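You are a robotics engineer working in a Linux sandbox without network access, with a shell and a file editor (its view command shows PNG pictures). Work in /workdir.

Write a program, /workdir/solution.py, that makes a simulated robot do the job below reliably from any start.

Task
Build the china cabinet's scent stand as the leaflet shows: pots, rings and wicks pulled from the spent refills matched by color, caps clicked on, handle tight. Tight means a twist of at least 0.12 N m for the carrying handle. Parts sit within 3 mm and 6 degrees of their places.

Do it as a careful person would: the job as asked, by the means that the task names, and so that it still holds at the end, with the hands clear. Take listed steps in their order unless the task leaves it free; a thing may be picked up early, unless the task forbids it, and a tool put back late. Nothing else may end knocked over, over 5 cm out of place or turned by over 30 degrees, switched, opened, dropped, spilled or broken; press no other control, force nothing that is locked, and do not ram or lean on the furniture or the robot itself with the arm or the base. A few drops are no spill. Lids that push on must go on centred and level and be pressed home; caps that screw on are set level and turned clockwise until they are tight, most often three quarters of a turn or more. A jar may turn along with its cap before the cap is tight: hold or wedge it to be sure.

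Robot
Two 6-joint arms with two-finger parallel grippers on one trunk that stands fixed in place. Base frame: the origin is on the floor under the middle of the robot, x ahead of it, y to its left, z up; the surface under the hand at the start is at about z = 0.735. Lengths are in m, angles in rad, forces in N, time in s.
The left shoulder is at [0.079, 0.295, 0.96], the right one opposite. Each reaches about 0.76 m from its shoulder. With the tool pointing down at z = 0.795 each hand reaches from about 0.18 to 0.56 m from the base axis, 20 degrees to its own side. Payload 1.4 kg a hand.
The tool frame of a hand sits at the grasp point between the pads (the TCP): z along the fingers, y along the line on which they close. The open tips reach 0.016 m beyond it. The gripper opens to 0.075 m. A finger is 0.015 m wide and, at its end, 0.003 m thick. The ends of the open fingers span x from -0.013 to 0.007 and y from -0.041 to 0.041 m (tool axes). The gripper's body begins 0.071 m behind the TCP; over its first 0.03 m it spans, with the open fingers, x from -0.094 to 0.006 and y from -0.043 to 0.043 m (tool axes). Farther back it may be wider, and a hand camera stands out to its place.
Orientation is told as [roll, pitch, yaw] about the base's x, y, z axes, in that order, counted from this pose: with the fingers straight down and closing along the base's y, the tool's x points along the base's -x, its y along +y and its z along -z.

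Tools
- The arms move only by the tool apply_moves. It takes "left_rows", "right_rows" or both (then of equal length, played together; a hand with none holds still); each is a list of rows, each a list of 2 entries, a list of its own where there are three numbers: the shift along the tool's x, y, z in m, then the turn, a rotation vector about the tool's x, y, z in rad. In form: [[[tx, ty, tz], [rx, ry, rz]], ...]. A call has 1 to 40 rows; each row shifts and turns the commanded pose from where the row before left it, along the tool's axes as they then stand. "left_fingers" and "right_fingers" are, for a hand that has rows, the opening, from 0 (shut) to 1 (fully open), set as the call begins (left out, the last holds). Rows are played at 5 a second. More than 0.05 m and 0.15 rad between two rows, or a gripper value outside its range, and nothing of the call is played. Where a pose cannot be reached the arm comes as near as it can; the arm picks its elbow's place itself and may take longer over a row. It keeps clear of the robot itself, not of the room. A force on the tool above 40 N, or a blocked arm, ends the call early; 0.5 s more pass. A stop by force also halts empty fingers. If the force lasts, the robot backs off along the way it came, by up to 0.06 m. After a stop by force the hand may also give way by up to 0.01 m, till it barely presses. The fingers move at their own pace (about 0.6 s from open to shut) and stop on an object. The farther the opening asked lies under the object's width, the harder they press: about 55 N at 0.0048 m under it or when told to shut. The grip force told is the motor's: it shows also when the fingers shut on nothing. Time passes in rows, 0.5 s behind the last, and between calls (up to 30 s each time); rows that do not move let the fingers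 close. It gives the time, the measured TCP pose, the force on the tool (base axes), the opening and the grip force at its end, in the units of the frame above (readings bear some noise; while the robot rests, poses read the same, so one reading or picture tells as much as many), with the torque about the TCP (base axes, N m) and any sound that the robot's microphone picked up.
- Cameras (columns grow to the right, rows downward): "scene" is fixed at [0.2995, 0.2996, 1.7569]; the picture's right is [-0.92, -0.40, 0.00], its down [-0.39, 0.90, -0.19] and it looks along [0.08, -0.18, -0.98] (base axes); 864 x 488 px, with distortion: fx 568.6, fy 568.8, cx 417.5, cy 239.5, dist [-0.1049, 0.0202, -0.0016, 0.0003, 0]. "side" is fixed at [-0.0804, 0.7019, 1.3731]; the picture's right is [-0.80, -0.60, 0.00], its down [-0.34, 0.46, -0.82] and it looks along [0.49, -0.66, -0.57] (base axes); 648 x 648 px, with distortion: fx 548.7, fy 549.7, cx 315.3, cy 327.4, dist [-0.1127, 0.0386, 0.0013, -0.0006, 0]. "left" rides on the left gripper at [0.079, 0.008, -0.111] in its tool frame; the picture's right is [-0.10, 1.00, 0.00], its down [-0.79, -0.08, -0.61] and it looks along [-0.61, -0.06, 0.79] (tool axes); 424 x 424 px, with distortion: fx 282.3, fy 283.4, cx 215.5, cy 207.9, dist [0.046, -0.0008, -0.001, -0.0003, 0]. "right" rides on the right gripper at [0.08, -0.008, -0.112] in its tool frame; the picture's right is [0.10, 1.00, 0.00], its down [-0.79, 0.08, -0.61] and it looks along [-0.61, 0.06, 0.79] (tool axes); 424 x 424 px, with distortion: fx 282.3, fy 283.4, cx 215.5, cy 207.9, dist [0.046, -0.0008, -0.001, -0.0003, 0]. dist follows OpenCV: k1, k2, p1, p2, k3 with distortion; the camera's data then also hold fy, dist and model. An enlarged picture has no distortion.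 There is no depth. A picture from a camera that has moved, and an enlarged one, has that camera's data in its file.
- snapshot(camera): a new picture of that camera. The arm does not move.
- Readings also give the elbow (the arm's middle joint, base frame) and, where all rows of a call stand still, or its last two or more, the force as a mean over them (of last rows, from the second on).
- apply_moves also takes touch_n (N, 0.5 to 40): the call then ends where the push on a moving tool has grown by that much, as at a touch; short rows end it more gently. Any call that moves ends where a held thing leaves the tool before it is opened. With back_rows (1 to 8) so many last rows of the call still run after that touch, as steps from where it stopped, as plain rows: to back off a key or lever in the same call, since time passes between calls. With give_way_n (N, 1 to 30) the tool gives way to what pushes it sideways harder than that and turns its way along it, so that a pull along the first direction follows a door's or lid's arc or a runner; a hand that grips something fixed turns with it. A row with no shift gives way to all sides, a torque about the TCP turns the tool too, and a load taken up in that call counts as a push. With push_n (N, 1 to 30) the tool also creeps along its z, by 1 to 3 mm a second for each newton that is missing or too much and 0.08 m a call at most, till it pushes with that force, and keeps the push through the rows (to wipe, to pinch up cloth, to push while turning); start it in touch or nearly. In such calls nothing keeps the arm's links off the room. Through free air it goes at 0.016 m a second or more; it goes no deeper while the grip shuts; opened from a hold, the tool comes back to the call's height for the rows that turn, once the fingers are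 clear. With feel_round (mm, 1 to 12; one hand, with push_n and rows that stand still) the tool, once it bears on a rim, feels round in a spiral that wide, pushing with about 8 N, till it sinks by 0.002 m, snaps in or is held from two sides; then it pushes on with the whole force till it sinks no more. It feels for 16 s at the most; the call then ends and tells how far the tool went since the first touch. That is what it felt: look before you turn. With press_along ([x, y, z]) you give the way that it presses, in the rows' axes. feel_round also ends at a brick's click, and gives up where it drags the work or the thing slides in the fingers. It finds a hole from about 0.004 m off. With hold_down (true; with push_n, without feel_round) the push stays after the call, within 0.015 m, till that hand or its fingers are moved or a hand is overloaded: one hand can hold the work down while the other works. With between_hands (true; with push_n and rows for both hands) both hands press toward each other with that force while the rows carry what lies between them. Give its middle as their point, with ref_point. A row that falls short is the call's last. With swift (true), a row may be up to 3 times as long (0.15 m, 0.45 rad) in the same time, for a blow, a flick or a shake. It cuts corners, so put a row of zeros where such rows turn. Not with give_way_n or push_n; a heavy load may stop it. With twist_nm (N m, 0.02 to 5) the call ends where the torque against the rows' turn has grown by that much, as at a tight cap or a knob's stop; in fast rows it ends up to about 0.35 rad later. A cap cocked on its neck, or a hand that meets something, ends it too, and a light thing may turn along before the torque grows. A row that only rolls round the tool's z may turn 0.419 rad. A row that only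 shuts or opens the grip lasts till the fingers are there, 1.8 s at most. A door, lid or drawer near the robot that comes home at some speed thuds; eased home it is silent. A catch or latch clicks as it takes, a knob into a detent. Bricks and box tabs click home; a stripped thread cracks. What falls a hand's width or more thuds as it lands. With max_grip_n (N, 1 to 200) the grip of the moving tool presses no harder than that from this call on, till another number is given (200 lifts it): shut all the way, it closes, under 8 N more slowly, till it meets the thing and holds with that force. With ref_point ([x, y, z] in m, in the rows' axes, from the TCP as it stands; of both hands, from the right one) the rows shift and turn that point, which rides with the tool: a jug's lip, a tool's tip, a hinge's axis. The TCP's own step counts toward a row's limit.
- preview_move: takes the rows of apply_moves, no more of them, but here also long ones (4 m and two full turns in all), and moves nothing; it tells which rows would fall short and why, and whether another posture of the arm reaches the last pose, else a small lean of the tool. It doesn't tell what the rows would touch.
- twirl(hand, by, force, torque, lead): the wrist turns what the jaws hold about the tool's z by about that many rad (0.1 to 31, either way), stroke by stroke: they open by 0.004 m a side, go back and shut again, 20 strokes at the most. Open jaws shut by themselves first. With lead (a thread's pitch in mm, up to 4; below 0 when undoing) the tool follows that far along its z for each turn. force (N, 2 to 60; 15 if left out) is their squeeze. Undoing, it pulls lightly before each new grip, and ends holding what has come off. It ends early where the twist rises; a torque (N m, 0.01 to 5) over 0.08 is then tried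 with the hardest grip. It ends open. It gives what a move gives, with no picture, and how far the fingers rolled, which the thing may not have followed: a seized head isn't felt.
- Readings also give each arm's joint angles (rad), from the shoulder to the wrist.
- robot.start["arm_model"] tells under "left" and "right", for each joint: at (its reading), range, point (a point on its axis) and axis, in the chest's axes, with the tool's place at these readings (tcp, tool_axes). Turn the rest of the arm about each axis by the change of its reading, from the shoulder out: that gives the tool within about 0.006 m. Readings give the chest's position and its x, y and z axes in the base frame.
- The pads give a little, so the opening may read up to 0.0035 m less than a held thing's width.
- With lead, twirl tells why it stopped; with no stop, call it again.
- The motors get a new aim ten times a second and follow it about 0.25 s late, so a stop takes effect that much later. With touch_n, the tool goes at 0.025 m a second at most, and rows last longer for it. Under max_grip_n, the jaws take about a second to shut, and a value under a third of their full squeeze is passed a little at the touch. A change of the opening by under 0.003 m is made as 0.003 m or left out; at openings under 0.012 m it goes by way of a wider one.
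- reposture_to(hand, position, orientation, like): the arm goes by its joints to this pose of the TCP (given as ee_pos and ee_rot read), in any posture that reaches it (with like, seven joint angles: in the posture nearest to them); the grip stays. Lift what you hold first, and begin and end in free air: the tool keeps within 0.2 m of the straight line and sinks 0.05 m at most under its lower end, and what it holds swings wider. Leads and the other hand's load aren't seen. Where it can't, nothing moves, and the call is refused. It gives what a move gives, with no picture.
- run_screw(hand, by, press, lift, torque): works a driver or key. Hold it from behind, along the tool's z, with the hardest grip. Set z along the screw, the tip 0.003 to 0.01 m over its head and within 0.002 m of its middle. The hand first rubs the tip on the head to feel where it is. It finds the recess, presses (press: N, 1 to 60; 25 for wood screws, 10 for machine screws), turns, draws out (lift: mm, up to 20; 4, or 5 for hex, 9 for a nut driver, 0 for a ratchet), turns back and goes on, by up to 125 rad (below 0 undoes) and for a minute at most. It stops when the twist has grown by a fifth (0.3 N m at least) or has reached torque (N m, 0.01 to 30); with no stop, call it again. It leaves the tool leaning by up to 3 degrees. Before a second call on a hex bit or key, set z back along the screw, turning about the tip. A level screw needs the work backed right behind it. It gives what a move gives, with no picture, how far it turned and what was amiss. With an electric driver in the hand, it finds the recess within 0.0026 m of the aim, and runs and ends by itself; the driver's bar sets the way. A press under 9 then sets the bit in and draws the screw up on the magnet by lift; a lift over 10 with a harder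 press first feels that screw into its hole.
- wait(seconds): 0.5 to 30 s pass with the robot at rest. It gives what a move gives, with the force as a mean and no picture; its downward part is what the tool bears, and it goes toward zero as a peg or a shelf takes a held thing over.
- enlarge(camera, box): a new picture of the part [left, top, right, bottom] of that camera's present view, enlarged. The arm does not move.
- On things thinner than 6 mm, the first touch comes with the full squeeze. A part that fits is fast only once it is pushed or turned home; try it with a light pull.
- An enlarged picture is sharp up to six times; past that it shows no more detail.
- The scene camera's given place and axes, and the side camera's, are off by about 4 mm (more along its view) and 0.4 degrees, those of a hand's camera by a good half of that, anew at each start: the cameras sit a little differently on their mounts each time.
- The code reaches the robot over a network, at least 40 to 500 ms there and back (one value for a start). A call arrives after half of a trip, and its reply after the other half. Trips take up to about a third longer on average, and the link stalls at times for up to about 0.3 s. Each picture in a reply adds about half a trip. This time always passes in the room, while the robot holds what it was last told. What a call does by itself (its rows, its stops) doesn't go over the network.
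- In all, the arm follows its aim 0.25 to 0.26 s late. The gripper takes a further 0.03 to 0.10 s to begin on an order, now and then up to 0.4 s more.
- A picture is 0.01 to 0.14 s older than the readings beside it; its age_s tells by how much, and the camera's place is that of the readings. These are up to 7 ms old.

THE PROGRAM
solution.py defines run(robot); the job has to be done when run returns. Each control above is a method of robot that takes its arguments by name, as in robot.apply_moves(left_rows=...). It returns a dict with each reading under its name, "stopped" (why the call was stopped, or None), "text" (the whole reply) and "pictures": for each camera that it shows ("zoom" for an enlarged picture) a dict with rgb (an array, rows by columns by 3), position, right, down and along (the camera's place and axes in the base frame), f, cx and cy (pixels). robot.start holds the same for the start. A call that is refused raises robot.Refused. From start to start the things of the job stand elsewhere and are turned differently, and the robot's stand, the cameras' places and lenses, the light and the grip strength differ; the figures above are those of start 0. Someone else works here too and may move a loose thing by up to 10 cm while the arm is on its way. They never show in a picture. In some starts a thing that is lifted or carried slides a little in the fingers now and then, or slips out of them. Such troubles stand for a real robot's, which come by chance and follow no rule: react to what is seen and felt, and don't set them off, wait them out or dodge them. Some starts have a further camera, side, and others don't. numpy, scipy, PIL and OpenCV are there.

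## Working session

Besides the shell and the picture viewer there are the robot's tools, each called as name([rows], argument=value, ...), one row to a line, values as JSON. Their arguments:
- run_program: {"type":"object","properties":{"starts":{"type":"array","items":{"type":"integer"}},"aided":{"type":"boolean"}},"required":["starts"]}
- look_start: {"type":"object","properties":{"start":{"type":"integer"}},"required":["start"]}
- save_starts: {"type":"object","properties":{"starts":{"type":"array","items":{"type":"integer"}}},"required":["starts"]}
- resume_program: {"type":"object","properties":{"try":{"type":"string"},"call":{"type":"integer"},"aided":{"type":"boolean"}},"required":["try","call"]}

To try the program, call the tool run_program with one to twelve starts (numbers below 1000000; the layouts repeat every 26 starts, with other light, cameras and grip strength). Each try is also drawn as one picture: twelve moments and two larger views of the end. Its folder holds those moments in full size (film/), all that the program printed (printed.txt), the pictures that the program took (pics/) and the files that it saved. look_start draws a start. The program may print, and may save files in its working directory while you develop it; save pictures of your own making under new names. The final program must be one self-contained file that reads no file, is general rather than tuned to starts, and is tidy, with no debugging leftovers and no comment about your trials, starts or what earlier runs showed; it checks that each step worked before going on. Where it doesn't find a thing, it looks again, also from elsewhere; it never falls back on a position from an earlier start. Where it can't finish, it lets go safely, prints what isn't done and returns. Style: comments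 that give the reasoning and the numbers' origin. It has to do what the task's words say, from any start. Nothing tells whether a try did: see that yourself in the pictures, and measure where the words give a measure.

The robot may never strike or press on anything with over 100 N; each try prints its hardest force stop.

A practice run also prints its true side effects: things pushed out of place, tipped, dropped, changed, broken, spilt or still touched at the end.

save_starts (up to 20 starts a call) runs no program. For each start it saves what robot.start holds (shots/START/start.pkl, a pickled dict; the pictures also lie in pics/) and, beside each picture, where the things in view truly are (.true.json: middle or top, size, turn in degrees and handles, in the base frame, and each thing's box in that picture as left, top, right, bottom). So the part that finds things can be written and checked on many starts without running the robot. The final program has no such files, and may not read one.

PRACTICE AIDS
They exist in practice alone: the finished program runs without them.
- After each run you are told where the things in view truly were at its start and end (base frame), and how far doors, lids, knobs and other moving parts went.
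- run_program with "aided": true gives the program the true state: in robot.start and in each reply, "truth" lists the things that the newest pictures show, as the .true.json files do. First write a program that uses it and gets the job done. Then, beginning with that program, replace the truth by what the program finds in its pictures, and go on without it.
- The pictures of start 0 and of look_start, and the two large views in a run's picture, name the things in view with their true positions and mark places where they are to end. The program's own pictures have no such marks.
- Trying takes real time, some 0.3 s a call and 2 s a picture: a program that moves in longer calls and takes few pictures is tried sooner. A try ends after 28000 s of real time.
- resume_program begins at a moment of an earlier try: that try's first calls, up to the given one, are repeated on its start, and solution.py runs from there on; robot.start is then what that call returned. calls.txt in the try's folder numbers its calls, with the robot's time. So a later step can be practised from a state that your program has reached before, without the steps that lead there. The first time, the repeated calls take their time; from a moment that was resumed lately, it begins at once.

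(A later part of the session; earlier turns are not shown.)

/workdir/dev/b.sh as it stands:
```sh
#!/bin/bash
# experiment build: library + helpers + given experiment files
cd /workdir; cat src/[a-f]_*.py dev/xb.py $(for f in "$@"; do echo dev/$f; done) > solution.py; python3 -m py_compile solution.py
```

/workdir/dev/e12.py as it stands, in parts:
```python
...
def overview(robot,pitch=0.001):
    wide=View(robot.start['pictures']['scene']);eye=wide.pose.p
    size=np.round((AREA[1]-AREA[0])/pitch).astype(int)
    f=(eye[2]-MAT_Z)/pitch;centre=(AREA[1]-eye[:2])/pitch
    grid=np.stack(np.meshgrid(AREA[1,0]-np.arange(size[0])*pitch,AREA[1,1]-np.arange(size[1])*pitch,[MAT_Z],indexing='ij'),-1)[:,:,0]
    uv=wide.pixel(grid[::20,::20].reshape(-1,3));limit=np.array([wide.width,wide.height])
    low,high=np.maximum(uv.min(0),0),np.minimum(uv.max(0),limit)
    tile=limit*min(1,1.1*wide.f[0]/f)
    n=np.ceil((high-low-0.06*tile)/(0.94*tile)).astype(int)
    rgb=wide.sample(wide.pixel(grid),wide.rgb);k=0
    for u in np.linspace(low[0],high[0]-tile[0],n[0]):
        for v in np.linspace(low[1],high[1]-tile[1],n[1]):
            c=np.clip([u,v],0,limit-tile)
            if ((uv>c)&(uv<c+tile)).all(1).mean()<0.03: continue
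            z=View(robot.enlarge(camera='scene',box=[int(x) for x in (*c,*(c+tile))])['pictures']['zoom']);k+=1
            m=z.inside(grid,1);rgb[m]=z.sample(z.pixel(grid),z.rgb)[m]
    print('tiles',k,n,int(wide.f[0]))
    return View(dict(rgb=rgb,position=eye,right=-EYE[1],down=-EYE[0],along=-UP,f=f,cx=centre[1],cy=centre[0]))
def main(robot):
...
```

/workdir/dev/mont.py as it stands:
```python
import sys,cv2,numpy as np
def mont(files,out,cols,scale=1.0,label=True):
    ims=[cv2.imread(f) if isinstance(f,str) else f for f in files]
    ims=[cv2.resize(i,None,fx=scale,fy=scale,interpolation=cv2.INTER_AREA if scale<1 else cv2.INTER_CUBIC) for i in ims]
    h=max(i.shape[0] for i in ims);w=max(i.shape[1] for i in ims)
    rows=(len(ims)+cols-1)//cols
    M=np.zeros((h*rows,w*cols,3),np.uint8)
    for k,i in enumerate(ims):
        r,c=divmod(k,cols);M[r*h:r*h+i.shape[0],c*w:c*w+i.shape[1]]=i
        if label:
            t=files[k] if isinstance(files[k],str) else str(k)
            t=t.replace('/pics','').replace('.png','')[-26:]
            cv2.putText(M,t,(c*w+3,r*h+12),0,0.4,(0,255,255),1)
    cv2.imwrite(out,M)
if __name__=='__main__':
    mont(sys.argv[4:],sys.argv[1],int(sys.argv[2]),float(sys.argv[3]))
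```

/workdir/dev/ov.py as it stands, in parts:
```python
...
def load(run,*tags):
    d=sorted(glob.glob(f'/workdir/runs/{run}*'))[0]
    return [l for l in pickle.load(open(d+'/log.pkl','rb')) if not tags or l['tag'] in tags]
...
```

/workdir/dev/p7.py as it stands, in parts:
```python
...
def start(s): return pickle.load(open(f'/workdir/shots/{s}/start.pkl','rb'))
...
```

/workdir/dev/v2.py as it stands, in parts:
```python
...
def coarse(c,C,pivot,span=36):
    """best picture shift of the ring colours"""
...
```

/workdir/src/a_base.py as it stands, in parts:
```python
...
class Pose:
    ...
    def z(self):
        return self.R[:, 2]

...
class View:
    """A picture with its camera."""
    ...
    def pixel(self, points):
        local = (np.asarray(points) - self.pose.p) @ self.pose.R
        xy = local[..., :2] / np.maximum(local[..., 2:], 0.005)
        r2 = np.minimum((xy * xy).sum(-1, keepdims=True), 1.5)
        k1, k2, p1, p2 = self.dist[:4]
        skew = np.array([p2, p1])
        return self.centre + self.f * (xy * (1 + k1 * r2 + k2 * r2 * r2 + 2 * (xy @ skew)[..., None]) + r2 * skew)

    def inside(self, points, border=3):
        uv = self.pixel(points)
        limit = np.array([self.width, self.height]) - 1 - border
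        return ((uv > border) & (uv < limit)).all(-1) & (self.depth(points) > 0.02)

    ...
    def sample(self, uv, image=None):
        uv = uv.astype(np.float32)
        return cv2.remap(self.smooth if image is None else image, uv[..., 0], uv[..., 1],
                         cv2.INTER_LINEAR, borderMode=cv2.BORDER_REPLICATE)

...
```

run_program(starts=[26,27,30,33,35,36], aided=true)

```text
start 26: the program ran to its end; ended at 9 s after 7 calls; force stops 0; side effects: none; picture: runs/020_start26/film.png
truly, at the start (base frame, m): yellow scent pot middle [0.294, -0.001, 0.773], turned -42.0 degrees; yellow wick middle [0.365, 0.382, 0.788], turned -99.0 degrees; purple scent pot middle [0.35, 0.292, 0.773], turned -90.0 degrees; purple wick middle [0.365, -0.088, 0.788], turned -93.0 degrees; red scent pot middle [0.404, 0.016, 0.773], turned -54.0 degrees; red wick middle [0.44, 0.477, 0.788], turned -87.0 degrees; green scent pot middle [0.417, 0.305, 0.773], turned 102.0 degrees; green wick middle [0.44, -0.183, 0.788], turned -81.0 degrees; pierced cap middle [0.497, 0.281, 0.759], turned 100.0 degrees; pierced cap middle [0.505, -0.007, 0.759], turned -8.0 degrees; pierced cap middle [0.541, 0.37, 0.759], turned -106.0 degrees; pierced cap middle [0.476, -0.076, 0.759], turned 26.0 degrees; carrying handle middle [0.565, 0.147, 0.808], turned 0.0 degrees; marble scent stand middle [0.43, 0.147, 0.758], turned -90.0 degrees; lemon refill bottle middle [0.365, 0.382, 0.773], turned -99.0 degrees; grey baize board middle [0.45, 0.147, 0.745], turned -90.0 degrees
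truly, at the end (base frame, m): yellow scent pot middle [0.294, -0.001, 0.773], turned -42.0 degrees; yellow wick middle [0.365, 0.382, 0.788], turned -99.0 degrees; purple scent pot middle [0.35, 0.292, 0.773], turned -90.0 degrees; purple wick middle [0.365, -0.088, 0.788], turned -93.0 degrees; red scent pot middle [0.404, 0.016, 0.773], turned -54.0 degrees; red wick middle [0.44, 0.477, 0.788], turned -87.0 degrees; green scent pot middle [0.417, 0.305, 0.773], turned 102.0 degrees; green wick middle [0.44, -0.183, 0.788], turned -81.0 degrees; pierced cap middle [0.497, 0.281, 0.759], turned 100.0 degrees; pierced cap middle [0.505, -0.007, 0.759], turned -8.0 degrees; pierced cap middle [0.541, 0.37, 0.759], turned -106.0 degrees; pierced cap middle [0.476, -0.076, 0.759], turned 26.0 degrees; carrying handle middle [0.565, 0.147, 0.808], turned 0.0 degrees; lemon refill bottle middle [0.365, 0.382, 0.773], turned -99.0 degrees; cherry refill bottle middle [0.44, 0.477, 0.773], turned -87.0 degrees; pine refill bottle middle [0.44, -0.183, 0.773], turned -81.0 degrees
tiles 4 [2 2] 537

start 27: the program ran to its end; ended at 8 s after 7 calls; force stops 0; side effects: none; picture: runs/020_start27/film.png
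truly, at the start (base frame, m): yellow scent pot middle [0.33, -0.066, 0.773], turned 96.0 degrees; yellow wick middle [0.365, 0.332, 0.788], turned -99.0 degrees; purple scent pot middle [0.315, 0.22, 0.773], turned -9.0 degrees; purple wick middle [0.365, -0.138, 0.788], turned -93.0 degrees; red scent pot middle [0.481, -0.059, 0.773], turned -56.0 degrees; red wick middle [0.44, 0.427, 0.788], turned -87.0 degrees; green scent pot middle [0.41, 0.246, 0.773], turned 2.0 degrees; green wick middle [0.44, -0.233, 0.788], turned -81.0 degrees; pierced cap middle [0.524, 0.226, 0.759], turned 46.0 degrees; pierced cap middle [0.573, 0.023, 0.759], turned -27.0 degrees; pierced cap middle [0.496, 0.289, 0.759], turned 0.0 degrees; pierced cap middle [0.574, -0.09, 0.759], turned 27.0 degrees; carrying handle middle [0.565, 0.097, 0.808], turned 0.0 degrees; lilac refill bottle middle [0.365, -0.138, 0.773], turned -93.0 degrees; pine refill bottle middle [0.44, -0.233, 0.773], turned -81.0 degrees; lemon refill bottle middle [0.365, 0.332, 0.773], turned -99.0 degrees
truly, at the end (base frame, m): yellow scent pot middle [0.33, -0.066, 0.773], turned 96.0 degrees; yellow wick middle [0.365, 0.332, 0.788], turned -99.0 degrees; purple scent pot middle [0.315, 0.22, 0.773], turned -9.0 degrees; purple wick middle [0.365, -0.138, 0.788], turned -93.0 degrees; red scent pot middle [0.481, -0.059, 0.773], turned -56.0 degrees; red wick middle [0.44, 0.427, 0.788], turned -87.0 degrees; green scent pot middle [0.41, 0.246, 0.773], turned 2.0 degrees; green wick middle [0.44, -0.233, 0.788], turned -81.0 degrees; pierced cap middle [0.524, 0.226, 0.759], turned 46.0 degrees; pierced cap middle [0.573, 0.023, 0.759], turned -27.0 degrees; pierced cap middle [0.496, 0.289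, 0.759], turned 0.0 degrees; pierced cap middle [0.574, -0.09, 0.759], turned 27.0 degrees; carrying handle middle [0.565, 0.097, 0.808], turned 0.0 degrees; lemon refill bottle middle [0.365, 0.332, 0.773], turned -99.0 degrees; cherry refill bottle middle [0.44, 0.427, 0.773], turned -87.0 degrees; pine refill bottle middle [0.44, -0.233, 0.773], turned -81.0 degrees
tiles 4 [2 2] 426

start 30: the program ran to its end; ended at 8 s after 7 calls; force stops 0; side effects: none; picture: runs/020_start30/film.png
truly, at the start (base frame, m): yellow scent pot middle [0.347, -0.167, 0.773], turned -90.0 degrees; yellow wick middle [0.365, 0.232, 0.788], turned -99.0 degrees; purple scent pot middle [0.35, 0.142, 0.773], turned -90.0 degrees; purple wick middle [0.365, -0.238, 0.788], turned -93.0 degrees; red scent pot middle [0.498, -0.141, 0.773], turned -35.0 degrees; red wick middle [0.44, 0.327, 0.788], turned -87.0 degrees; green scent pot middle [0.475, 0.125, 0.773], turned 172.0 degrees; green wick middle [0.44, -0.333, 0.788], turned -81.0 degrees; pierced cap middle [0.545, 0.127, 0.764], turned 0.0 degrees; pierced cap middle [0.561, -0.058, 0.759], turned -113.0 degrees; pierced cap middle [0.645, 0.126, 0.751], turned -42.0 degrees; pierced cap middle [0.524, -0.216, 0.759], turned -69.0 degrees; carrying handle middle [0.565, -0.003, 0.808], turned 0.0 degrees; lilac refill bottle middle [0.365, -0.238, 0.773], turned -93.0 degrees; cherry refill bottle middle [0.44, 0.327, 0.773], turned -87.0 degrees; lemon refill bottle middle [0.365, 0.232, 0.773], turned -99.0 degrees
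truly, at the end (base frame, m): yellow scent pot middle [0.347, -0.167, 0.773], turned -90.0 degrees; yellow wick middle [0.365, 0.232, 0.788], turned -99.0 degrees; purple scent pot middle [0.35, 0.142, 0.773], turned -90.0 degrees; purple wick middle [0.365, -0.238, 0.788], turned -93.0 degrees; red scent pot middle [0.498, -0.141, 0.773], turned -35.0 degrees; red wick middle [0.44, 0.327, 0.788], turned -87.0 degrees; green scent pot middle [0.475, 0.125, 0.773], turned 172.0 degrees; green wick middle [0.44, -0.333, 0.788], turned -81.0 degrees; pierced cap middle [0.545, 0.127, 0.764], turned 0.0 degrees; pierced cap middle [0.561, -0.058, 0.759], turned -113.0 degrees; pierced cap middle [0.645, 0.126, 0.751], turned -42.0 degrees; pierced cap middle [0.524, -0.216, 0.759], turned -69.0 degrees; carrying handle middle [0.565, -0.003, 0.808], turned 0.0 degrees; lilac refill bottle middle [0.365, -0.238, 0.773], turned -93.0 degrees; pine refill bottle middle [0.44, -0.333, 0.773], turned -81.0 degrees; lemon refill bottle middle [0.365, 0.232, 0.773], turned -99.0 degrees
tiles 4 [2 2] 483

start 33: the program ran to its end; ended at 8 s after 7 calls; force stops 0; side effects: none; picture: runs/020_start33/film.png
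truly, at the start (base frame, m): yellow scent pot middle [0.315, -0.011, 0.773], turned 31.0 degrees; yellow wick middle [0.365, 0.382, 0.788], turned -99.0 degrees; purple scent pot middle [0.33, 0.305, 0.773], turned -142.0 degrees; purple wick middle [0.365, -0.088, 0.788], turned -93.0 degrees; red scent pot middle [0.493, 0.027, 0.773], turned 48.0 degrees; red wick middle [0.44, 0.477, 0.788], turned -87.0 degrees; green scent pot middle [0.461, 0.294, 0.773], turned -13.0 degrees; green wick middle [0.44, -0.183, 0.788], turned -81.0 degrees; pierced cap middle [0.605, 0.332, 0.759], turned 93.0 degrees; pierced cap middle [0.553, 0.099, 0.759], turned 170.0 degrees; pierced cap middle [0.516, 0.349, 0.759], turned 180.0 degrees; pierced cap middle [0.651, -0.002, 0.751], turned 61.0 degrees; carrying handle middle [0.565, 0.147, 0.808], turned 0.0 degrees; lilac refill bottle middle [0.365, -0.088, 0.773], turned -93.0 degrees; pine refill bottle middle [0.44, -0.183, 0.773], turned -81.0 degrees; marble scent stand middle [0.43, 0.147, 0.758], turned -90.0 degrees
truly, at the end (base frame, m): yellow scent pot middle [0.315, -0.011, 0.773], turned 31.0 degrees; yellow wick middle [0.365, 0.382, 0.788], turned -99.0 degrees; purple scent pot middle [0.33, 0.305, 0.773], turned -142.0 degrees; purple wick middle [0.365, -0.088, 0.788], turned -93.0 degrees; red scent pot middle [0.493, 0.027, 0.773], turned 48.0 degrees; red wick middle [0.44, 0.477, 0.788], turned -87.0 degrees; green scent pot middle [0.461, 0.294, 0.773], turned -13.0 degrees; green wick middle [0.44, -0.183, 0.788], turned -81.0 degrees; pierced cap middle [0.605, 0.332, 0.759], turned 93.0 degrees; pierced cap middle [0.553, 0.099, 0.759], turned 170.0 degrees; pierced cap middle [0.516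, 0.349, 0.759], turned 180.0 degrees; pierced cap middle [0.651, -0.002, 0.751], turned 61.0 degrees; carrying handle middle [0.565, 0.147, 0.808], turned 0.0 degrees; lemon refill bottle middle [0.365, 0.382, 0.773], turned -99.0 degrees; cherry refill bottle middle [0.44, 0.477, 0.773], turned -87.0 degrees; pine refill bottle middle [0.44, -0.183, 0.773], turned -81.0 degrees
tiles 4 [2 2] 439

start 35: the program ran to its end; ended at 8 s after 7 calls; force stops 0; side effects: none; picture: runs/020_start35/film.png
truly, at the start (base frame, m): yellow scent pot middle [0.419, -0.113, 0.773], turned -37.0 degrees; yellow wick middle [0.415, 0.282, 0.788], turned -99.0 degrees; purple scent pot middle [0.427, 0.177, 0.773], turned -93.0 degrees; purple wick middle [0.415, -0.188, 0.788], turned -93.0 degrees; red scent pot middle [0.485, -0.098, 0.773], turned -90.0 degrees; red wick middle [0.49, 0.377, 0.788], turned -87.0 degrees; green scent pot middle [0.509, 0.204, 0.773], turned -136.0 degrees; green wick middle [0.49, -0.283, 0.788], turned -81.0 degrees; pierced cap middle [0.718, 0.242, 0.751], turned 35.0 degrees; pierced cap middle [0.727, -0.058, 0.751], turned -149.0 degrees; pierced cap middle [0.634, 0.291, 0.759], turned 170.0 degrees; pierced cap middle [0.642, -0.149, 0.759], turned -154.0 degrees; carrying handle middle [0.615, 0.047, 0.808], turned 0.0 degrees; lemon refill bottle middle [0.415, 0.282, 0.773], turned -99.0 degrees; cherry refill bottle middle [0.49, 0.377, 0.773], turned -87.0 degrees; pine refill bottle middle [0.49, -0.283, 0.773], turned -81.0 degrees
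truly, at the end (base frame, m): yellow scent pot middle [0.419, -0.113, 0.773], turned -37.0 degrees; yellow wick middle [0.415, 0.282, 0.788], turned -99.0 degrees; purple scent pot middle [0.427, 0.177, 0.773], turned -93.0 degrees; purple wick middle [0.415, -0.188, 0.788], turned -93.0 degrees; red scent pot middle [0.485, -0.098, 0.773], turned -90.0 degrees; red wick middle [0.49, 0.377, 0.788], turned -87.0 degrees; green scent pot middle [0.509, 0.204, 0.773], turned -136.0 degrees; green wick middle [0.49, -0.283, 0.788], turned -81.0 degrees; pierced cap middle [0.718, 0.242, 0.751], turned 35.0 degrees; pierced cap middle [0.727, -0.058, 0.751], turned -149.0 degrees; pierced cap middle [0.634, 0.291, 0.759], turned 170.0 degrees; pierced cap middle [0.642, -0.149, 0.759], turned -154.0 degrees; carrying handle middle [0.615, 0.047, 0.808], turned 0.0 degrees; lemon refill bottle middle [0.415, 0.282, 0.773], turned -99.0 degrees; cherry refill bottle middle [0.49, 0.377, 0.773], turned -87.0 degrees; lilac refill bottle middle [0.415, -0.188, 0.773], turned -93.0 degrees
tiles 4 [2 2] 514

start 36: the program ran to its end; ended at 8 s after 7 calls; force stops 0; side effects: none; picture: runs/020_start36/film.png
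truly, at the start (base frame, m): yellow scent pot middle [0.312, 0.01, 0.773], turned 127.0 degrees; yellow wick middle [0.365, 0.382, 0.788], turned -99.0 degrees; purple scent pot middle [0.318, 0.276, 0.773], turned 119.0 degrees; purple wick middle [0.365, -0.088, 0.788], turned -93.0 degrees; red scent pot middle [0.464, 0.019, 0.773], turned -58.0 degrees; red wick middle [0.44, 0.477, 0.788], turned -87.0 degrees; green scent pot middle [0.464, 0.272, 0.773], turned 92.0 degrees; green wick middle [0.44, -0.183, 0.788], turned -81.0 degrees; pierced cap middle [0.571, 0.286, 0.759], turned -166.0 degrees; pierced cap middle [0.652, 0.068, 0.751], turned 17.0 degrees; pierced cap middle [0.643, 0.362, 0.751], turned 7.0 degrees; pierced cap middle [0.505, -0.069, 0.759], turned -54.0 degrees; carrying handle middle [0.565, 0.147, 0.808], turned 0.0 degrees; marble scent stand middle [0.43, 0.147, 0.758], turned -90.0 degrees; grey baize board middle [0.45, 0.147, 0.745], turned -90.0 degrees; lemon refill bottle middle [0.365, 0.382, 0.773], turned -99.0 degrees
truly, at the end (base frame, m): yellow scent pot middle [0.312, 0.01, 0.773], turned 127.0 degrees; yellow wick middle [0.365, 0.382, 0.788], turned -99.0 degrees; purple scent pot middle [0.318, 0.276, 0.773], turned 119.0 degrees; purple wick middle [0.365, -0.088, 0.788], turned -93.0 degrees; red scent pot middle [0.464, 0.019, 0.773], turned -58.0 degrees; red wick middle [0.44, 0.477, 0.788], turned -87.0 degrees; green scent pot middle [0.464, 0.272, 0.773], turned 92.0 degrees; green wick middle [0.44, -0.183, 0.788], turned -81.0 degrees; pierced cap middle [0.571, 0.286, 0.759], turned -166.0 degrees; pierced cap middle [0.629, 0.061, 0.751], turned 17.0 degrees; pierced cap middle [0.643,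 0.362, 0.751], turned 7.0 degrees; pierced cap middle [0.505, -0.069, 0.759], turned -54.0 degrees; carrying handle middle [0.565, 0.147, 0.808], turned 0.0 degrees; lemon refill bottle middle [0.365, 0.382, 0.773], turned -99.0 degrees; cherry refill bottle middle [0.44, 0.477, 0.773], turned -87.0 degrees; pine refill bottle middle [0.44, -0.183, 0.773], turned -81.0 degrees
tiles 4 [2 2] 617
```

```bash
cd /workdir && python3 - <<'EOF'
exec(open('/workdir/dev/ov.py').read())
ims=[load(f'020_start{s}','over')[0]['rgb'][...,::-1] for s in(27,35,36,30)]
cv2.imwrite('pics/m1.png',cv2.resize(np.vstack([np.hstack(ims[:2]),np.hstack(ims[2:])]),None,fx=.8,fy=.8,interpolation=cv2.INTER_AREA))
EOF
```

```text
(no output)
```

View /workdir/pics/m1.png

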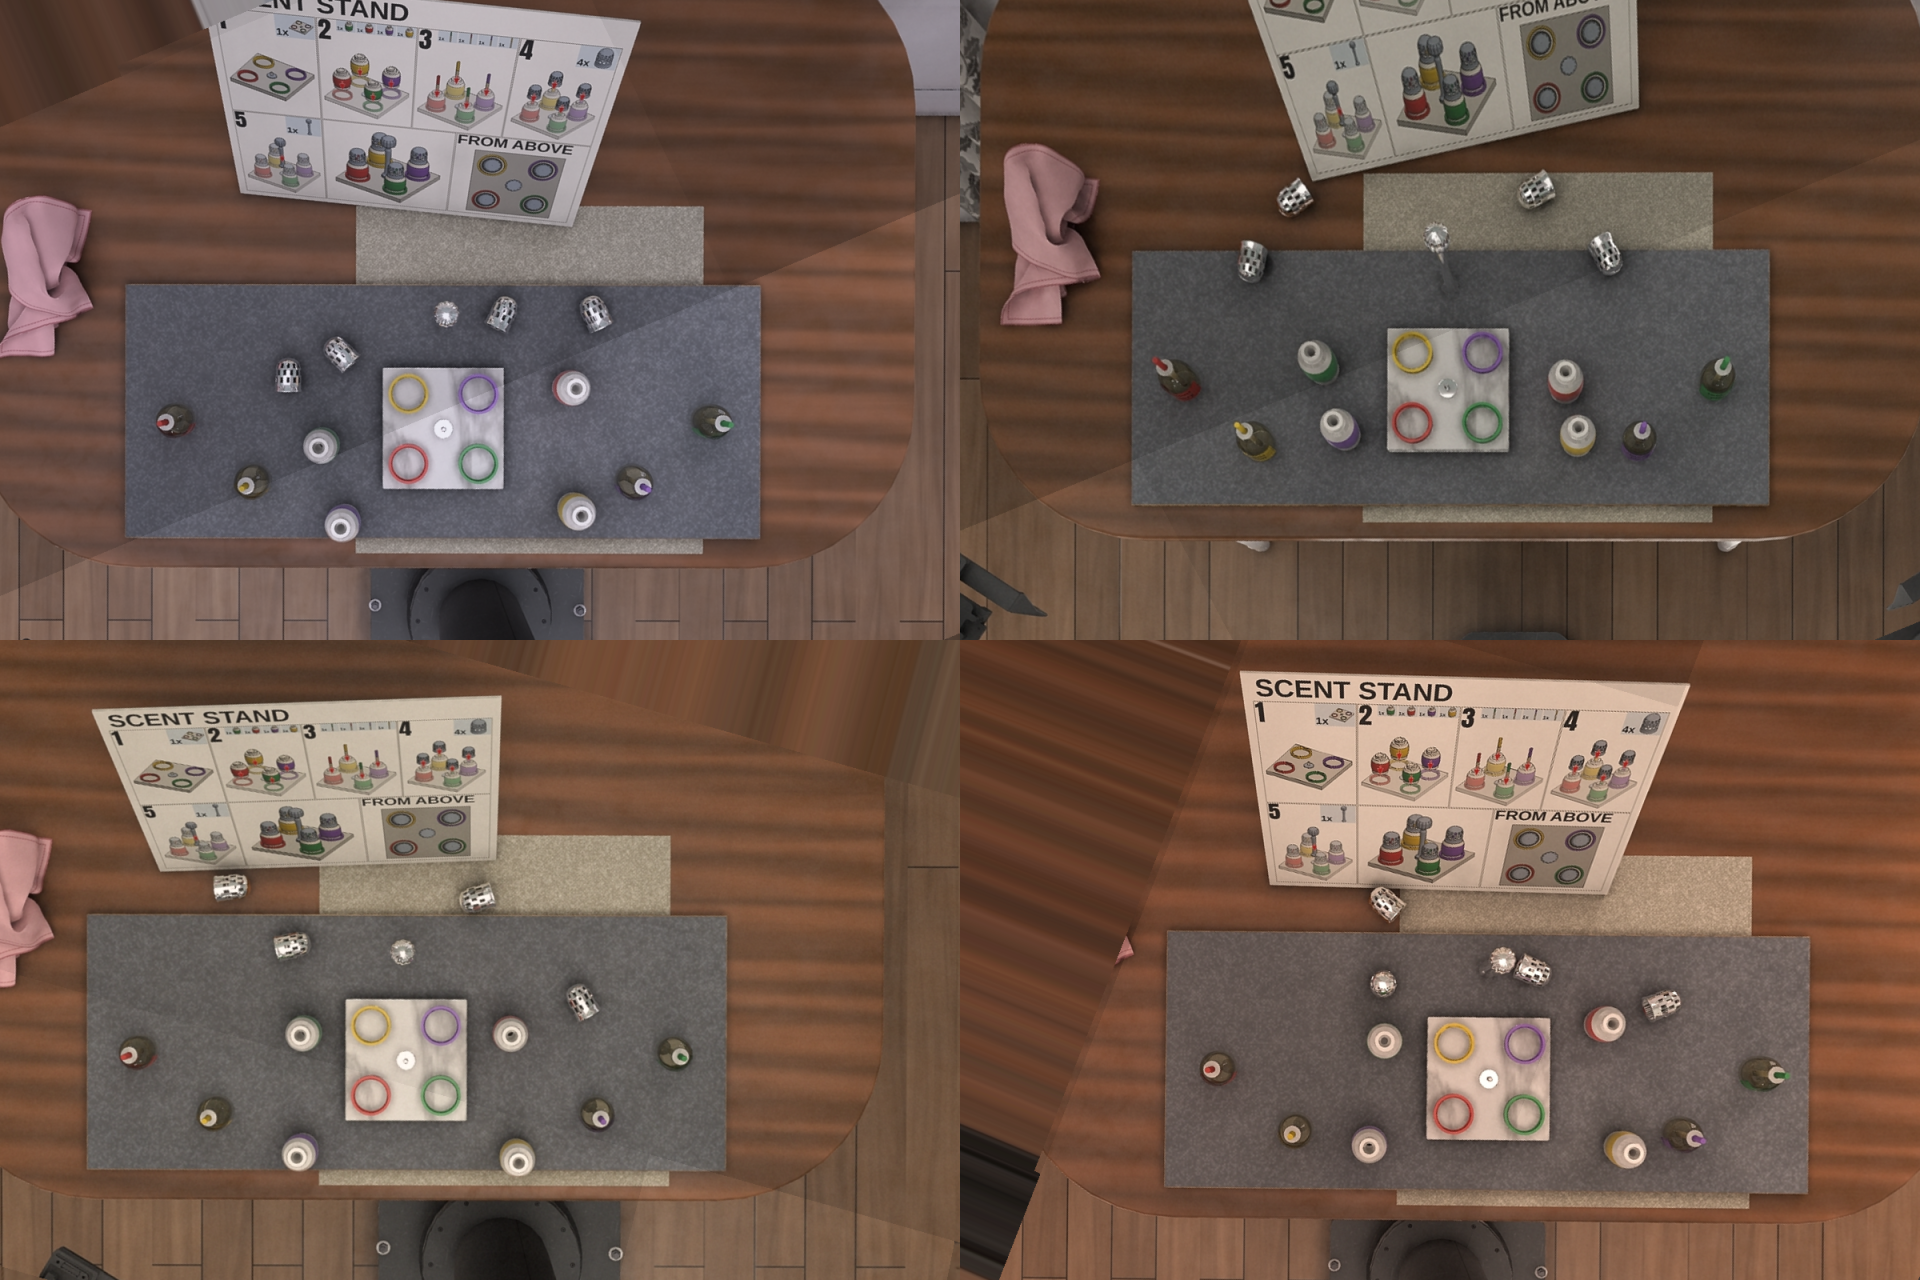

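```bash
cd /workdir && python3 - <<'EOF'
s=open('dev/e12.py').read()
s=s.replace("m=z.inside(grid,1);rgb[m]=z.sample(z.pixel(grid),z.rgb)[m]","m=z.inside(grid,1);t=z.sample(z.pixel(grid),z.rgb)[m];rgb[m]=np.clip(t*(coarse[m].mean(0)/t.mean(0)),0,255)")
s=s.replace("rgb=wide.sample(wide.pixel(grid),wide.rgb);k=0","rgb=wide.sample(wide.pixel(grid),wide.rgb);k=0;coarse=rgb.copy()")
s=s.replace("wide=View(robot.start['pictures']['scene'])","wide=View(robot.last['pictures']['scene'])").replace("    print('tiles',k,n,int(wide.f[0]))\n","")
open('dev/e12.py','w').write(s)
EOF
dev/b.sh aid.py e12.py
```

```text
(no output)
```

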